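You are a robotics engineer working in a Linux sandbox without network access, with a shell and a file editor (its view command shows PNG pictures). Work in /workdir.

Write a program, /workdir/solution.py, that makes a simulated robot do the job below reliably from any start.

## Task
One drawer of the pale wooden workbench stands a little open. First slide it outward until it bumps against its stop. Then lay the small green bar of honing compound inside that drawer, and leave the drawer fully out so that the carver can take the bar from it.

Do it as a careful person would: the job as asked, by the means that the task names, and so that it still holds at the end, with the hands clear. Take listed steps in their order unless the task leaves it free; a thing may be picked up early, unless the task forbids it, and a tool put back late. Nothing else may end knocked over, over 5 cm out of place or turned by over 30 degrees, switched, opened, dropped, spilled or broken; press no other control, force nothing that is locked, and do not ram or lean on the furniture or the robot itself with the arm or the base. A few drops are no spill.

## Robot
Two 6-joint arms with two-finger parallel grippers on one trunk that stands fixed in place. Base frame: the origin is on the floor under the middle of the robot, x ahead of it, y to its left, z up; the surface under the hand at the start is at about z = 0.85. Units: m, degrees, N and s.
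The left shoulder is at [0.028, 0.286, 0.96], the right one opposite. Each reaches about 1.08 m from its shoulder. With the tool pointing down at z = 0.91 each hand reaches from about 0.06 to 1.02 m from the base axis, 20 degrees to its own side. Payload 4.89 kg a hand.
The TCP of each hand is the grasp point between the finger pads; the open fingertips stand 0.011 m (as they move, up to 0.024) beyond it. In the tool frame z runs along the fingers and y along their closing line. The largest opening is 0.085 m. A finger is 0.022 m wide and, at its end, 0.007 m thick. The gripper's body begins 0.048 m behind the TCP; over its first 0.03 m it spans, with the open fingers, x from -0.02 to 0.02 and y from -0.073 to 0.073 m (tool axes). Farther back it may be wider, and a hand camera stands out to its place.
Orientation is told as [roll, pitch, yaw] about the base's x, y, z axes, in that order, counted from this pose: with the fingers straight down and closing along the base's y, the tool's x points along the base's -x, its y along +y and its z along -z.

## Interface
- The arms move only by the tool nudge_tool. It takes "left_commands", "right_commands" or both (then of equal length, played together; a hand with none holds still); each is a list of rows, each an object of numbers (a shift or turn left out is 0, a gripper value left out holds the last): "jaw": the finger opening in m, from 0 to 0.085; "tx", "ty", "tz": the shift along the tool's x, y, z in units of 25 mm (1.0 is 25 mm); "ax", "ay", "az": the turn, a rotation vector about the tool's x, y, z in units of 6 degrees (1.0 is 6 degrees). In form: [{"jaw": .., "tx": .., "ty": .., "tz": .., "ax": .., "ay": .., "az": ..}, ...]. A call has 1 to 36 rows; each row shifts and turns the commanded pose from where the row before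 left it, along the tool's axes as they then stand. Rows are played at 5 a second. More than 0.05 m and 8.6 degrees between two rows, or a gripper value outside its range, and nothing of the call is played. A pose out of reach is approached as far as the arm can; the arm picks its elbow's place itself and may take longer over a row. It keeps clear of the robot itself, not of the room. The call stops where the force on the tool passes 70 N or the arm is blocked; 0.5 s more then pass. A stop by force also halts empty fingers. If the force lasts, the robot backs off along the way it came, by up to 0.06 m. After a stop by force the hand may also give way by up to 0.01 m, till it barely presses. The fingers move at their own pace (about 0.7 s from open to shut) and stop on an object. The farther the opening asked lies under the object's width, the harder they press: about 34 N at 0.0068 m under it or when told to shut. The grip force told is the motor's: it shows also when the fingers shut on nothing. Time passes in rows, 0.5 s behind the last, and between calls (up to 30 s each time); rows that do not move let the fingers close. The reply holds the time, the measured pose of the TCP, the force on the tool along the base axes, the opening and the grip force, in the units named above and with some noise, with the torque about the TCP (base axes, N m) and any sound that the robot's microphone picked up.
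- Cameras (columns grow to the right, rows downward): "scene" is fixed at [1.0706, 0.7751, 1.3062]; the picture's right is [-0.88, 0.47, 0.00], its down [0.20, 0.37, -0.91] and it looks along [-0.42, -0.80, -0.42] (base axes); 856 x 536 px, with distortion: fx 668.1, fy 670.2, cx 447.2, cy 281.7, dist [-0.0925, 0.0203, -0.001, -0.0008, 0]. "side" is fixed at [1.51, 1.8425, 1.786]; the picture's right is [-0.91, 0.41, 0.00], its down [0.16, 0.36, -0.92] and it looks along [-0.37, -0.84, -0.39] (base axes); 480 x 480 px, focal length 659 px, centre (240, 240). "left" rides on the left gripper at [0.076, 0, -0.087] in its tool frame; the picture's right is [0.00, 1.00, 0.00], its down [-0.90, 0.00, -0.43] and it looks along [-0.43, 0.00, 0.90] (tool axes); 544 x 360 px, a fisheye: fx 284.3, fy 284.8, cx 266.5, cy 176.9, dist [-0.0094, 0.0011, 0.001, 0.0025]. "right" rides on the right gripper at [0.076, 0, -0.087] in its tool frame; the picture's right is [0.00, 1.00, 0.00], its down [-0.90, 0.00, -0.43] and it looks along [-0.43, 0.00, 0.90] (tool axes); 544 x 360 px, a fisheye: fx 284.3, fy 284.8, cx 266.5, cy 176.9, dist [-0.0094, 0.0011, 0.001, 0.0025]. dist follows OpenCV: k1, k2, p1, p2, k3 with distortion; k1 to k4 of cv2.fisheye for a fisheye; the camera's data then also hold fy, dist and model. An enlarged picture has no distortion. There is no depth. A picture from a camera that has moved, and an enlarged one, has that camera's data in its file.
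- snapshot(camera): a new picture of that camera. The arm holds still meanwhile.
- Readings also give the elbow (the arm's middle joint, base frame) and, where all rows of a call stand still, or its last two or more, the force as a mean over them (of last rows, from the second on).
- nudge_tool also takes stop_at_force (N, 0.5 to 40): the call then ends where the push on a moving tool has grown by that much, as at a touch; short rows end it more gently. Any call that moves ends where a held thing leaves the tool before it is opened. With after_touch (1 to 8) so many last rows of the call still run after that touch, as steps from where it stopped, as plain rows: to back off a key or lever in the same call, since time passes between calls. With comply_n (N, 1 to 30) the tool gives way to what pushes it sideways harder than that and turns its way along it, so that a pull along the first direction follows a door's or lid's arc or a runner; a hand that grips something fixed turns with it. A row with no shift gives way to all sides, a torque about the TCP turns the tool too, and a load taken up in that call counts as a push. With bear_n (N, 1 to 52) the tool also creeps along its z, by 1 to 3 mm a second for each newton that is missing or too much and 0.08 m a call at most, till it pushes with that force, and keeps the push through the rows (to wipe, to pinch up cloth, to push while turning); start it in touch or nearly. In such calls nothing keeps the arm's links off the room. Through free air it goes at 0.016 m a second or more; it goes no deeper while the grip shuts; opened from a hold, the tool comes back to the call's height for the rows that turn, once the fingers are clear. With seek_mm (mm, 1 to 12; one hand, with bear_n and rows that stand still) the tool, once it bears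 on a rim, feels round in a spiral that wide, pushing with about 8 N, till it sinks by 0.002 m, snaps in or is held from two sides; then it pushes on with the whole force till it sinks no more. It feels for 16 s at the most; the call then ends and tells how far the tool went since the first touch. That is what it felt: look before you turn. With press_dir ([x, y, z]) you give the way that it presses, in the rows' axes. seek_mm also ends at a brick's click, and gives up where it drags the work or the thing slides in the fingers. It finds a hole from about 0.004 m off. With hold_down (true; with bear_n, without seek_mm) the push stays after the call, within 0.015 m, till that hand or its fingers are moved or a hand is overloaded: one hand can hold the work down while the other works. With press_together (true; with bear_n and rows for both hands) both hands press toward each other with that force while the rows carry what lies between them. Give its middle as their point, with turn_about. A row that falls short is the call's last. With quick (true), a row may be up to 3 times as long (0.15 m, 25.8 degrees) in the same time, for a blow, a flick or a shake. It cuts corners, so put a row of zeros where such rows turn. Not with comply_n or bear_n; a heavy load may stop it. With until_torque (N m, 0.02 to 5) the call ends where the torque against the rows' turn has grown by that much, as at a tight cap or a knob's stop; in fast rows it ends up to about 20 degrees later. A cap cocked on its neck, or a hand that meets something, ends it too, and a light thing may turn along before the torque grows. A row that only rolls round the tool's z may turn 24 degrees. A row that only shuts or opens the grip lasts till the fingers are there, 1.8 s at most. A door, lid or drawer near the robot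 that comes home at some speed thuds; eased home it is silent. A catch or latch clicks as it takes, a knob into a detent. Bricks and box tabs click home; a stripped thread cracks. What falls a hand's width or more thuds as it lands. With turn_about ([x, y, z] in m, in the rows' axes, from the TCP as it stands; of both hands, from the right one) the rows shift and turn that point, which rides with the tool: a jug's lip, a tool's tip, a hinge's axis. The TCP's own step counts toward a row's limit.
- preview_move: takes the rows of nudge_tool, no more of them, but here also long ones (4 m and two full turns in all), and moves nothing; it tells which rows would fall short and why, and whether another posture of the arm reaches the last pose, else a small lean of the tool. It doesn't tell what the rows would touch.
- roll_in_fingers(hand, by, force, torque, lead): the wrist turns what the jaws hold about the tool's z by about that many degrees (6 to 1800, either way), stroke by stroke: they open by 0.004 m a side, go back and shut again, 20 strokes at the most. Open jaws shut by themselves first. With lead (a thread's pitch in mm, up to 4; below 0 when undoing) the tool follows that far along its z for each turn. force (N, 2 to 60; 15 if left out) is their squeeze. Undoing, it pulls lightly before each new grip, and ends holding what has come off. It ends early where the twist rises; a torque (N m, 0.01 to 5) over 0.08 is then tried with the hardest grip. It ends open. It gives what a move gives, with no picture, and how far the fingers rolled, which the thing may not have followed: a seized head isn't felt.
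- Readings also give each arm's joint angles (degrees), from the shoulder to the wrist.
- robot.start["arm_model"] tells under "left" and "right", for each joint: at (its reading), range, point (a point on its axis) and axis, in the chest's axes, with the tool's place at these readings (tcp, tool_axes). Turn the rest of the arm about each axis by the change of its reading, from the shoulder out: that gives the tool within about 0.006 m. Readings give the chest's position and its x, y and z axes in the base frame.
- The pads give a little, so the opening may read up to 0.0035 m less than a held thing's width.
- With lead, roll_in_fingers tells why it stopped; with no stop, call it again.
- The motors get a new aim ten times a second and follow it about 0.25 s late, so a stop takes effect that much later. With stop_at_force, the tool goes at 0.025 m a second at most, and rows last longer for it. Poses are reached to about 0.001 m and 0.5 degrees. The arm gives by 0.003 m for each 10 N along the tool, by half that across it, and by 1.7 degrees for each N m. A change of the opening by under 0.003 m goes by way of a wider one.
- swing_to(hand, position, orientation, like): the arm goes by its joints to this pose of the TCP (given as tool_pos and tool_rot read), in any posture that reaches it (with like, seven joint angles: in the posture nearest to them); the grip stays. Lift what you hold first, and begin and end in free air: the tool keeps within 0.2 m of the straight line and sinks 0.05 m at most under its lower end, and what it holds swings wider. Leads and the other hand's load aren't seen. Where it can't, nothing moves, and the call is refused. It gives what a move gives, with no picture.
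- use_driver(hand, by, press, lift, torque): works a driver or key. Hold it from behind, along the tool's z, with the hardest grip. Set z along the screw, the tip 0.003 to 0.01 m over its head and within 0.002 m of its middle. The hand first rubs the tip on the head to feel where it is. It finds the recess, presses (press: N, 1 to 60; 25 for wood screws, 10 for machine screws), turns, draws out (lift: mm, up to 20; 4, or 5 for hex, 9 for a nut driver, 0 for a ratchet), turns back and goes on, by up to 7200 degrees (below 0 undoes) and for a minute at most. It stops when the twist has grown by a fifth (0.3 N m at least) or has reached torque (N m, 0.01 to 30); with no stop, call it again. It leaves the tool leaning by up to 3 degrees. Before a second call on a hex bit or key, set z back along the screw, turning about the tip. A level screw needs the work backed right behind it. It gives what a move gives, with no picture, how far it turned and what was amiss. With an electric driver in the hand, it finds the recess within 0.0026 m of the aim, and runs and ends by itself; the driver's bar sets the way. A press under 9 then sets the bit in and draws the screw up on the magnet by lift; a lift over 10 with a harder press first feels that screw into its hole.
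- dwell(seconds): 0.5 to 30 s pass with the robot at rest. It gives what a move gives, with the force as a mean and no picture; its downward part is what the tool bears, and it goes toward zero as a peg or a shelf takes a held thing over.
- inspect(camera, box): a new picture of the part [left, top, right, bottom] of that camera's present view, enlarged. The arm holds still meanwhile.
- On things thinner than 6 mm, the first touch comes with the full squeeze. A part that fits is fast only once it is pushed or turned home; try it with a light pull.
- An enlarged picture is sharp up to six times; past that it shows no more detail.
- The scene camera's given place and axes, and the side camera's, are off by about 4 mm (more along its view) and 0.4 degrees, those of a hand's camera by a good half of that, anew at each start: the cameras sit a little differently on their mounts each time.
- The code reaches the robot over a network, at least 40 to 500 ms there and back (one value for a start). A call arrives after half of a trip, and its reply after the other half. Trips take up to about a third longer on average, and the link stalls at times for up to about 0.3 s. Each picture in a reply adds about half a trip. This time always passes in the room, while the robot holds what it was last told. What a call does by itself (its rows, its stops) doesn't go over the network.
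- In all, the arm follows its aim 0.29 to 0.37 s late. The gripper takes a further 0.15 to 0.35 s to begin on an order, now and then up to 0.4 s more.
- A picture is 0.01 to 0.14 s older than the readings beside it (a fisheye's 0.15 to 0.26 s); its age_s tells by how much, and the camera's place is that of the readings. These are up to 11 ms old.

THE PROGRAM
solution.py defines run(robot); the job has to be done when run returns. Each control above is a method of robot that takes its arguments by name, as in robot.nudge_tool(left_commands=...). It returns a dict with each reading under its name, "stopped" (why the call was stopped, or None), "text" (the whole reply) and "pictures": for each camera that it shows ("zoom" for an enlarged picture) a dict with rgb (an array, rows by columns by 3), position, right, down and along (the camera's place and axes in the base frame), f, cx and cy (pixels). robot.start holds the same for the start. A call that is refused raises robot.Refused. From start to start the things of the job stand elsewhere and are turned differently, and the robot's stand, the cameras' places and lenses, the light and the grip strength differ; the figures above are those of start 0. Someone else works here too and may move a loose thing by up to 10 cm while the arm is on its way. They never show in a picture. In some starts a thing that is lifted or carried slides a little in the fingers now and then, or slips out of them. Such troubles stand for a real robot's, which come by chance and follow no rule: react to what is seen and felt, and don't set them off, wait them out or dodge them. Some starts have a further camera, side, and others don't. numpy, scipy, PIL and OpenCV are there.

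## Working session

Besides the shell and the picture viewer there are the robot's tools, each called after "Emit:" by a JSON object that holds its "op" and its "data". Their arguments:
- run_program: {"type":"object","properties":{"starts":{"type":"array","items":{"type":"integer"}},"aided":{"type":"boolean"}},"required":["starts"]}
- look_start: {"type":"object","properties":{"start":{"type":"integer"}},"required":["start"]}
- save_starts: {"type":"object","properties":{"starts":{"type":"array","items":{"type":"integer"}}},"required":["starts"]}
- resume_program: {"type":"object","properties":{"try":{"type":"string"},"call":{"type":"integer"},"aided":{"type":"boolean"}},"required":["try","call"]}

Start 0 reads:
t: 0.0
left_tool_pos: [0.5349, 0.1671, 1.0488]
left_tool_rot: [0.0, 0.0, 0.0]
left_wrist_force: [-0.5, -0.5, -0.1]
left_wrist_torque: [0.01, -0.01, 0.02]
left_grip_width: 0.0852
left_grip_force: 0.0
left_joint angles: [13.6, 5.4, 0.0, 98.2, 103.7, 90.0, 13.6]
left_elbow: [0.0971, 0.4038, 1.3842]
right_tool_pos: [0.6091, -0.2838, 1.0901]
right_tool_rot: [0.0, 0.0, 0.0]
right_wrist_force: [-1.1, 1.2, -0.2]
right_wrist_torque: [0.04, -0.01, 0.0]
right_grip_width: 0.0854
right_grip_force: 0.1
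right_joint angles: [0.2, 8.2, 0.0, 88.9, 97.1, 90.0, 0.2]
right_elbow: [0.1211, -0.4161, 1.3814]
chest position: [-0.0001, 0.0001, 0.9599]
chest axes: [[1.0, -0.0002, 0.0], [0.0002, 1.0, 0.0], [0.0, 0.0, 1.0]]
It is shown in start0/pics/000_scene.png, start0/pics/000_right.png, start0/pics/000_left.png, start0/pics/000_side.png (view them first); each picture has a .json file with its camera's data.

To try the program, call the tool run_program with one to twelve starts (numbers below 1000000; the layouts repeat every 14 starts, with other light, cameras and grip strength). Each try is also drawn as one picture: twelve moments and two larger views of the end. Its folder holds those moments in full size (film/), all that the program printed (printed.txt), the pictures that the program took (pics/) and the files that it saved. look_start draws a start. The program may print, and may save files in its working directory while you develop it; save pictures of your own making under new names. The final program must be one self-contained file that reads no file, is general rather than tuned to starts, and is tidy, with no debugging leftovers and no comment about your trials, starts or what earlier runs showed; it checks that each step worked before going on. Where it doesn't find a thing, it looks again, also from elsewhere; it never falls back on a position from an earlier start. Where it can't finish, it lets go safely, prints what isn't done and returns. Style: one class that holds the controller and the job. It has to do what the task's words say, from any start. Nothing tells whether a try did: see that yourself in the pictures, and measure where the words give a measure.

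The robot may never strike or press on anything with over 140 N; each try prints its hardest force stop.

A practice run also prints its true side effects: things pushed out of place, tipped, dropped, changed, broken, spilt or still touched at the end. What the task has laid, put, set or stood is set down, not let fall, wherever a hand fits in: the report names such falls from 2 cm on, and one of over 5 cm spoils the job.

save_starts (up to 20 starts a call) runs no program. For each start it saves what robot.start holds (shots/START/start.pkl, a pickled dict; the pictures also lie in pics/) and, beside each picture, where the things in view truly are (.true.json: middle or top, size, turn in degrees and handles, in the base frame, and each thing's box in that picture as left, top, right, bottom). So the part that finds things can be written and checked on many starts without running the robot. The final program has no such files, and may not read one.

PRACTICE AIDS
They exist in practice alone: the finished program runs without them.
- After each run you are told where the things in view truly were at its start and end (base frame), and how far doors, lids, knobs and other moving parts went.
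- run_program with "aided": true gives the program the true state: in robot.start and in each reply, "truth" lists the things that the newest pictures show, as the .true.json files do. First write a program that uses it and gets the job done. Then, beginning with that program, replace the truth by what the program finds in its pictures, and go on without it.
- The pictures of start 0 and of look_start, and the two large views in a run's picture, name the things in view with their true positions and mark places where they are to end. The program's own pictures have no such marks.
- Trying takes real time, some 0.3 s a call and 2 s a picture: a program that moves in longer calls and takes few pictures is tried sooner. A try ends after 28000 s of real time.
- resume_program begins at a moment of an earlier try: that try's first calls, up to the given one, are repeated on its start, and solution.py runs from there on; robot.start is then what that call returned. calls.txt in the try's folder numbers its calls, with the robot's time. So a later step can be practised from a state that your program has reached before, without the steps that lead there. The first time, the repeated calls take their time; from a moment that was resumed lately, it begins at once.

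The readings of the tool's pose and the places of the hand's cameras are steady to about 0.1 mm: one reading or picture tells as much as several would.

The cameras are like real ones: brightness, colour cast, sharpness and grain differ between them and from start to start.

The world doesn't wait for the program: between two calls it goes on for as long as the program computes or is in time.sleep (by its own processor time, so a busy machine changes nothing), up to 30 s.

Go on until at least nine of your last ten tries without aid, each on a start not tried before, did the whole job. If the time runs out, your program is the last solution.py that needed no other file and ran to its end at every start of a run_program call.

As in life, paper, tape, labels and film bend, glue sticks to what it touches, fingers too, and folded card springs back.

```bash
cd /workdir; ls -laR . | head -50; for f in start0/pics/*.json; do echo $f; cat $f; echo; done; nproc; python3 -V; pip list 2>/dev/null | head -50
```

```text
.:
total 16
drwxr-xr-x  4 agent agent 4096 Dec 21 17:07 .
drwxr-xr-x 22 root  root  4096 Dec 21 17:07 ..
drwxr-xr-x  2 agent agent 4096 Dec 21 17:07 pics
drwxr-xr-x  3 agent agent 4096 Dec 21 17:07 start0

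./pics:
total 8
drwxr-xr-x 2 agent agent 4096 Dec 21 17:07 .
drwxr-xr-x 4 agent agent 4096 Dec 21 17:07 ..

./start0:
total 12
drwxr-xr-x 3 agent agent 4096 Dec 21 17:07 .
drwxr-xr-x 4 agent agent 4096 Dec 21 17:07 ..
drwxr-xr-x 2 agent agent 4096 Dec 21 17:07 pics

./start0/pics:
total 1304
drwxr-xr-x 2 agent agent   4096 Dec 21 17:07 .
drwxr-xr-x 3 agent agent   4096 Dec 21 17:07 ..
-rw-r--r-- 1 agent agent    270 Jan  1  1970 000_left.json
-rw-r--r-- 1 agent agent 217315 Jan  1  1970 000_left.png
-rw-r--r-- 1 agent agent    271 Jan  1  1970 000_right.json
-rw-r--r-- 1 agent agent 243188 Jan  1  1970 000_right.png
-rw-r--r-- 1 agent agent    277 Jan  1  1970 000_scene.json
-rw-r--r-- 1 agent agent 547335 Jan  1  1970 000_scene.png
-rw-r--r-- 1 agent agent    195 Jan  1  1970 000_side.json
-rw-r--r-- 1 agent agent 291741 Jan  1  1970 000_side.png
start0/pics/000_left.json
{"position": [0.459, 0.1674, 1.1364], "right": [0.0014, 1.0, 0.0003], "down": [0.9021, -0.0013, 0.4314], "along": [0.4314, -0.0003, -0.9021], "f": 284.3, "cx": 266.5, "cy": 176.9, "fy": 284.8, "dist": [-0.0094, 0.0011, 0.001, 0.0025], "model": "fisheye", "age_s": 0.231}
start0/pics/000_right.json
{"position": [0.5329, -0.2843, 1.1768], "right": [0.0018, 1.0, 0.0008], "down": [0.9022, -0.0019, 0.4313], "along": [0.4313, 0.0001, -0.9022], "f": 284.3, "cx": 266.5, "cy": 176.9, "fy": 284.8, "dist": [-0.0094, 0.0011, 0.001, 0.0025], "model": "fisheye", "age_s": 0.178}
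start0/pics/000_scene.json
{"position": [1.0706, 0.7751, 1.3062], "right": [-0.8847, 0.4662, 0.0], "down": [0.1954, 0.3707, -0.9079], "along": [-0.4233, -0.8032, -0.4191], "f": 668.1, "cx": 447.2, "cy": 281.7, "fy": 670.2, "dist": [-0.0925, 0.0203, -0.001, -0.0008, 0], "model": "radial", "age_s": 0.032}
start0/pics/000_side.json
{"position": [1.51, 1.8425, 1.786], "right": [-0.9133, 0.4073, 0.0], "down": [0.1603, 0.3594, -0.9193], "along": [-0.3744, -0.8396, -0.3936], "f": 659.4, "cx": 240.0, "cy": 240.0, "age_s": 0.035}
2
Python 3.13.15
```

View /workdir/start0/pics/000_scene.png

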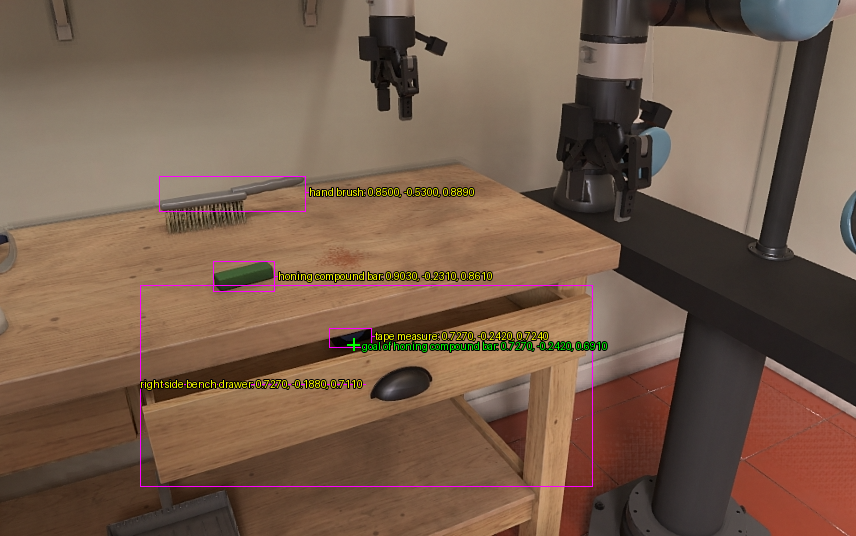

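View /workdir/start0/pics/000_right.png

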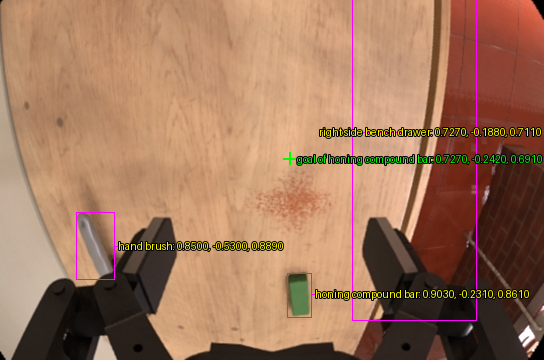

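View /workdir/start0/pics/000_left.png

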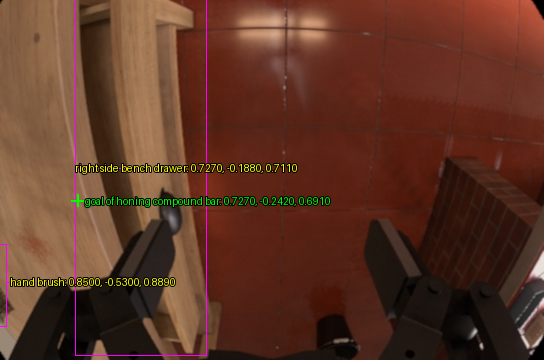

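View /workdir/start0/pics/000_side.png

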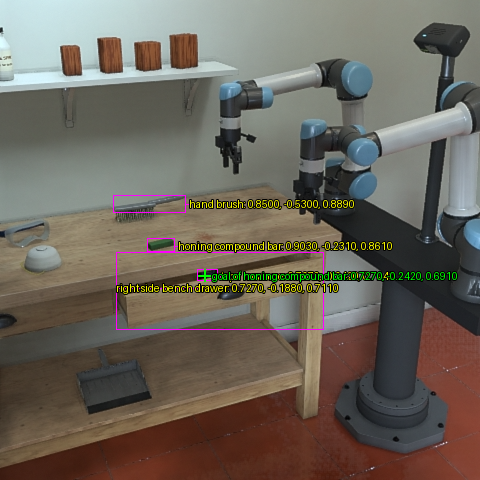

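Emit:
{"op": "save_starts", "data": {"starts": [0,1,2,3,4,5,6,7,8,9,10,11,12,13,14,15,16,17,18,19]}}

```text
shots/0: start.pkl, pics/000_scene.true.json, pics/000_right.true.json, pics/000_left.true.json, pics/000_side.true.json
shots/1: start.pkl, pics/000_scene.true.json, pics/000_right.true.json, pics/000_left.true.json, pics/000_side.true.json
shots/2: start.pkl, pics/000_scene.true.json, pics/000_right.true.json, pics/000_left.true.json, pics/000_side.true.json
shots/3: start.pkl, pics/000_scene.true.json, pics/000_right.true.json, pics/000_left.true.json, pics/000_side.true.json
shots/4: start.pkl, pics/000_scene.true.json, pics/000_right.true.json, pics/000_left.true.json, pics/000_side.true.json
shots/5: start.pkl, pics/000_scene.true.json, pics/000_right.true.json, pics/000_left.true.json, pics/000_side.true.json
shots/6: start.pkl, pics/000_scene.true.json, pics/000_right.true.json, pics/000_left.true.json, pics/000_side.true.json
shots/7: start.pkl, pics/000_scene.true.json, pics/000_right.true.json, pics/000_left.true.json, pics/000_side.true.json
shots/8: start.pkl, pics/000_scene.true.json, pics/000_right.true.json, pics/000_left.true.json, pics/000_side.true.json
shots/9: start.pkl, pics/000_scene.true.json, pics/000_right.true.json, pics/000_left.true.json, pics/000_side.true.json
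shots/10: start.pkl, pics/000_scene.true.json, pics/000_right.true.json, pics/000_left.true.json, pics/000_side.true.json
shots/11: start.pkl, pics/000_scene.true.json, pics/000_right.true.json, pics/000_left.true.json, pics/000_side.true.json
shots/12: start.pkl, pics/000_scene.true.json, pics/000_right.true.json, pics/000_left.true.json, pics/000_side.true.json
shots/13: start.pkl, pics/000_scene.true.json, pics/000_right.true.json, pics/000_left.true.json, pics/000_side.true.json
shots/14: start.pkl, pics/000_scene.true.json, pics/000_right.true.json, pics/000_left.true.json, pics/000_side.true.json
shots/15: start.pkl, pics/000_scene.true.json, pics/000_right.true.json, pics/000_left.true.json, pics/000_side.true.json
shots/16: start.pkl, pics/000_scene.true.json, pics/000_right.true.json, pics/000_left.true.json, pics/000_side.true.json
shots/17: start.pkl, pics/000_scene.true.json, pics/000_right.true.json, pics/000_left.true.json, pics/000_side.true.json
shots/18: start.pkl, pics/000_scene.true.json, pics/000_right.true.json, pics/000_left.true.json, pics/000_side.true.json
shots/19: start.pkl, pics/000_scene.true.json, pics/000_right.true.json, pics/000_left.true.json, pics/000_side.true.json
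```

```bash
cd /workdir; ls shots/0 shots/0/pics; for f in shots/0/pics/*.true.json; do echo $f; cat $f; echo; done; python3 -c "
import pickle
d=pickle.load(open('shots/0/start.pkl','rb'))
for k,v in d.items():
    if k=='pictures':
        for c,p in v.items(): print(c,{a:(b.shape if a=='rgb' else b) for a,b in p.items()})
    else: print(k,repr(v))
"; python3 -c "import cv2,scipy,numpy;print(cv2.__version__,scipy.__version__,numpy.__version__)"
```

```text
shots/0:
pics
start.pkl

shots/0/pics:
000_left.json
000_left.png
000_left.true.json
000_right.json
000_right.png
000_right.true.json
000_scene.json
000_scene.png
000_scene.true.json
000_side.json
000_side.png
000_side.true.json
shots/0/pics/000_left.true.json
{"time_s": 0.0, "things": [{"name": "right side bench drawer", "centre": [0.727, -0.188, 0.711], "handles": [[0.728, 0.01, 0.734]], "moves": "slides", "axis": [0.0, 1.0, 0.0], "now": 0.12, "shut_open": [0.0, 0.385], "box": [75, -23, 206, 355]}, {"name": "honing compound bar", "centre": [0.903, -0.231, 0.861], "size": [0.09, 0.03, 0.022], "yaw": -173.0, "tilt": 0, "foot_top_z": [0.85, 0.872]}, {"name": "right side bench drawer inside", "top": [0.727, -0.242, 0.691], "size": [0.693, 0.4], "yaw": 180.0}, {"name": "tape measure", "centre": [0.727, -0.242, 0.724], "size": [0.072, 0.032, 0.067], "yaw": 180.0, "tilt": 1, "foot_top_z": [0.691, 0.758]}, {"name": "hand brush", "centre": [0.85, -0.53, 0.889], "size": [0.284, 0.036, 0.078], "yaw": -2.0, "tilt": 0, "foot_top_z": [0.85, 0.928], "handles": [[0.765, -0.527, 0.913]], "box": [-51, 244, 6, 326]}]}
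shots/0/pics/000_right.true.json
{"time_s": 0.0, "things": [{"name": "right side bench drawer", "centre": [0.727, -0.188, 0.711], "handles": [[0.728, 0.01, 0.734]], "moves": "slides", "axis": [0.0, 1.0, 0.0], "now": 0.12, "shut_open": [0.0, 0.385], "box": [352, -61, 476, 320]}, {"name": "honing compound bar", "centre": [0.903, -0.231, 0.861], "size": [0.09, 0.03, 0.022], "yaw": -173.0, "tilt": 0, "foot_top_z": [0.85, 0.872], "box": [287, 273, 311, 317]}, {"name": "right side bench drawer inside", "top": [0.727, -0.242, 0.691], "size": [0.693, 0.4], "yaw": 180.0}, {"name": "tape measure", "centre": [0.727, -0.242, 0.724], "size": [0.072, 0.032, 0.067], "yaw": 180.0, "tilt": 1, "foot_top_z": [0.691, 0.758]}, {"name": "hand brush", "centre": [0.85, -0.53, 0.889], "size": [0.284, 0.036, 0.078], "yaw": -2.0, "tilt": 0, "foot_top_z": [0.85, 0.928], "handles": [[0.765, -0.527, 0.913]], "box": [76, 212, 114, 279]}]}
shots/0/pics/000_scene.true.json
{"time_s": 0.0, "things": [{"name": "right side bench drawer", "centre": [0.727, -0.188, 0.711], "handles": [[0.728, 0.01, 0.734]], "moves": "slides", "axis": [0.0, 1.0, 0.0], "now": 0.12, "shut_open": [0.0, 0.385], "box": [140, 285, 592, 486]}, {"name": "honing compound bar", "centre": [0.903, -0.231, 0.861], "size": [0.09, 0.03, 0.022], "yaw": -173.0, "tilt": 0, "foot_top_z": [0.85, 0.872], "box": [213, 261, 274, 291]}, {"name": "right side bench drawer inside", "top": [0.727, -0.242, 0.691], "size": [0.693, 0.4], "yaw": 180.0}, {"name": "tape measure", "centre": [0.727, -0.242, 0.724], "size": [0.072, 0.032, 0.067], "yaw": 180.0, "tilt": 1, "foot_top_z": [0.691, 0.758], "box": [329, 328, 371, 347]}, {"name": "hand brush", "centre": [0.85, -0.53, 0.889], "size": [0.284, 0.036, 0.078], "yaw": -2.0, "tilt": 0, "foot_top_z": [0.85, 0.928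], "handles": [[0.765, -0.527, 0.913]], "box": [159, 176, 305, 211]}]}
shots/0/pics/000_side.true.json
{"time_s": 0.0, "things": [{"name": "right side bench drawer", "centre": [0.727, -0.188, 0.711], "handles": [[0.728, 0.01, 0.734]], "moves": "slides", "axis": [0.0, 1.0, 0.0], "now": 0.12, "shut_open": [0.0, 0.385], "box": [116, 252, 323, 329]}, {"name": "honing compound bar", "centre": [0.903, -0.231, 0.861], "size": [0.09, 0.03, 0.022], "yaw": -173.0, "tilt": 0, "foot_top_z": [0.85, 0.872], "box": [147, 238, 174, 251]}, {"name": "right side bench drawer inside", "top": [0.727, -0.242, 0.691], "size": [0.693, 0.4], "yaw": 180.0}, {"name": "tape measure", "centre": [0.727, -0.242, 0.724], "size": [0.072, 0.032, 0.067], "yaw": 180.0, "tilt": 1, "foot_top_z": [0.691, 0.758], "box": [197, 269, 217, 280]}, {"name": "hand brush", "centre": [0.85, -0.53, 0.889], "size": [0.284, 0.036, 0.078], "yaw": -2.0, "tilt": 0, "foot_top_z": [0.85, 0.928], "handles": [[0.765, -0.527, 0.913]], "box": [113, 195, 185, 212]}]}
stopped None
text 't: 0.0\nleft_tool_pos: [0.5349, 0.1671, 1.0488]\nleft_tool_rot: [0.0, 0.0, 0.0]\nleft_wrist_force: [-0.5, -0.5, -0.1]\nleft_wrist_torque: [0.01, -0.01, 0.02]\nleft_grip_width: 0.0852\nleft_grip_force: 0.0\nleft_joint angles: [13.6, 5.4, 0.0, 98.2, 103.7, 90.0, 13.6]\nleft_elbow: [0.0971, 0.4038, 1.3842]\nright_tool_pos: [0.6091, -0.2838, 1.0901]\nright_tool_rot: [0.0, 0.0, 0.0]\nright_wrist_force: [-1.1, 1.2, -0.2]\nright_wrist_torque: [0.04, -0.01, 0.0]\nright_grip_width: 0.0854\nright_grip_force: 0.1\nright_joint angles: [0.2, 8.2, 0.0, 88.9, 97.1, 90.0, 0.2]\nright_elbow: [0.1211, -0.4161, 1.3814]\nchest position: [-0.0001, 0.0001, 0.9599]\nchest axes: [[1.0, -0.0002, 0.0], [0.0002, 1.0, 0.0], [0.0, 0.0, 1.0]]'
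t 0.0
left_tool_pos [0.5349, 0.1671, 1.0488]
left_tool_rot [0.0, 0.0, 0.0]
left_wrist_force [-0.5, -0.5, -0.1]
left_wrist_torque [0.01, -0.01, 0.02]
left_grip_width 0.0852
left_grip_force 0.0
left_joint angles [13.6, 5.4, 0.0, 98.2, 103.7, 90.0, 13.6]
left_elbow [0.0971, 0.4038, 1.3842]
right_tool_pos [0.6091, -0.2838, 1.0901]
right_tool_rot [0.0, 0.0, 0.0]
right_wrist_force [-1.1, 1.2, -0.2]
right_wrist_torque [0.04, -0.01, 0.0]
right_grip_width 0.0854
right_grip_force 0.1
right_joint angles [0.2, 8.2, 0.0, 88.9, 97.1, 90.0, 0.2]
right_elbow [0.1211, -0.4161, 1.3814]
chest position [-0.0001, 0.0001, 0.9599]
chest axes [[1.0, -0.0002, 0.0], [0.0002, 1.0, 0.0], [0.0, 0.0, 1.0]]
scene {'position': array([1.0706, 0.7751, 1.3062]), 'right': array([-0.8847,  0.4662,  0.    ]), 'down': array([ 0.1954,  0.3707, -0.9079]), 'along': array([-0.4233, -0.8032, -0.4191]), 'f': 668.1, 'cx': 447.2, 'cy': 281.7, 'fy': 670.2, 'dist': array([-0.0925,  0.0203, -0.001 , -0.0008,  0.    ]), 'model': 'radial', 'age_s': 0.032, 'rgb': (536, 856, 3)}
right {'position': array([ 0.5329, -0.2843,  1.1768]), 'right': array([1.8e-03, 1.0e+00, 8.0e-04]), 'down': array([ 0.9022, -0.0019,  0.4313]), 'along': array([ 4.313e-01,  1.000e-04, -9.022e-01]), 'f': 284.3, 'cx': 266.5, 'cy': 176.9, 'fy': 284.8, 'dist': array([-0.0094,  0.0011,  0.001 ,  0.0025]), 'model': 'fisheye', 'age_s': 0.178, 'rgb': (360, 544, 3)}
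left {'position': array([0.459 , 0.1674, 1.1364]), 'right': array([1.4e-03, 1.0e+00, 3.0e-04]), 'down': array([ 0.9021, -0.0013,  0.4314]), 'along': array([ 4.314e-01, -3.000e-04, -9.021e-01]), 'f': 284.3, 'cx': 266.5, 'cy': 176.9, 'fy': 284.8, 'dist': array([-0.0094,  0.0011,  0.001 ,  0.0025]), 'model': 'fisheye', 'age_s': 0.231, 'rgb': (360, 544, 3)}
side {'position': array([1.51  , 1.8425, 1.786 ]), 'right': array([-0.9133,  0.4073,  0.    ]), 'down': array([ 0.1603,  0.3594, -0.9193]), 'along': array([-0.3744, -0.8396, -0.3936]), 'f': 659.4, 'cx': 240.0, 'cy': 240.0, 'age_s': 0.035, 'rgb': (480, 480, 3)}
arm_model {'left': {'at': [13.58, 5.41, 0.0, 98.24, 103.67, 89.99, 13.58], 'range': [[-170.0, 170.0], [-95.0, 112.0], [0.0, 0.0], [2.0, 164.0], [-66.0, 273.0], [-170.0, 170.0], [-175.0, 175.0]], 'point': [[0.06, 0.42, 0.0], [0.0276, 0.2859, 0.0], [0.0276, 0.2859, 0.0], [0.0973, 0.4038, 0.4231], [0.4676, 0.3143, 0.3306], [0.4377, 0.1909, 0.3306], [0.535, 0.1674, 0.2306]], 'axis': [[0.0, 0.0, -1.0], [0.2348, 0.972, 0.0], [0.0, 0.0, 0.0], [0.2348, 0.972, 0.0], [-0.2348, -0.972, 0.0], [0.972, -0.2348, 0.0004], [-0.0003, 0.0003, 1.0]], 'slides': [False, False, False, False, False, False, False], 'tcp': [0.535, 0.1673, 0.0886], 'tool_axes': [[-1.0, 0.0, -0.0003], [0.0, 1.0, -0.0003], [0.0003, -0.0003, -1.0]]}, 'right': {'at': [0.24, 8.21, 0.0, 88.92, 97.13, 90.0, 0.25], 'range': [[-170.0, 170.0], [-95.0, 112.0], [0.0, 0.0], [2.0, 164.0], [-66.0, 273.0], [-170.0, 170.0], [-175.0, 175.0]], 'point': [[0.06, -0.42, 0.0], [0.0594, -0.282, 0.0], [0.0594, -0.282, 0.0], [0.1207, -0.4128, 0.4206], [0.5097, -0.4112, 0.372], [0.5091, -0.2842, 0.372], [0.6091, -0.2837, 0.272]], 'axis': [[0.0, 0.0, 1.0], [-0.0041, 1.0, 0.0], [0.0, 0.0, 0.0], [-0.0041, 1.0, 0.0], [0.0041, -1.0, 0.0], [-1.0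, -0.0041, 0.0], [0.0, -0.0001, -1.0]], 'slides': [False, False, False, False, False, False, False], 'tcp': [0.6091, -0.2838, 0.1299], 'tool_axes': [[-1.0, 0.0002, 0.0], [0.0002, 1.0, -0.0001], [0.0, -0.0001, -1.0]]}}
4.12.0 1.16.1 2.3.5
```

```bash
cd /workdir; mkdir -p dev; cat > dev/mont.py <<'E'
import pickle,cv2,numpy as np,sys
def load(s): return pickle.load(open(f'/workdir/shots/{s}/start.pkl','rb'))
def mont(ims,cols,path,scale=1):
    h,w=ims[0].shape[:2]
    ims=[cv2.resize(i,(int(w*scale),int(h*scale)),interpolation=cv2.INTER_AREA) for i in ims]
    while len(ims)%cols: ims.append(ims[0]*0)
    cv2.imwrite(path,np.vstack([np.hstack(ims[i:i+cols]) for i in range(0,len(ims),cols)])[:,:,::-1])
if __name__=='__main__':
    for k,rng in enumerate([range(0,6),range(6,12),range(12,18)]):
        ims=[]
        for s in rng:
            i=load(s)['pictures']['scene']['rgb'].copy(); cv2.putText(i,str(s),(10,30),0,1,(255,255,0),2); ims.append(i)
        mont(ims,2,f'/workdir/dev/scene{k}.png')
E
python3 dev/mont.py
```

```text
(no output)
```

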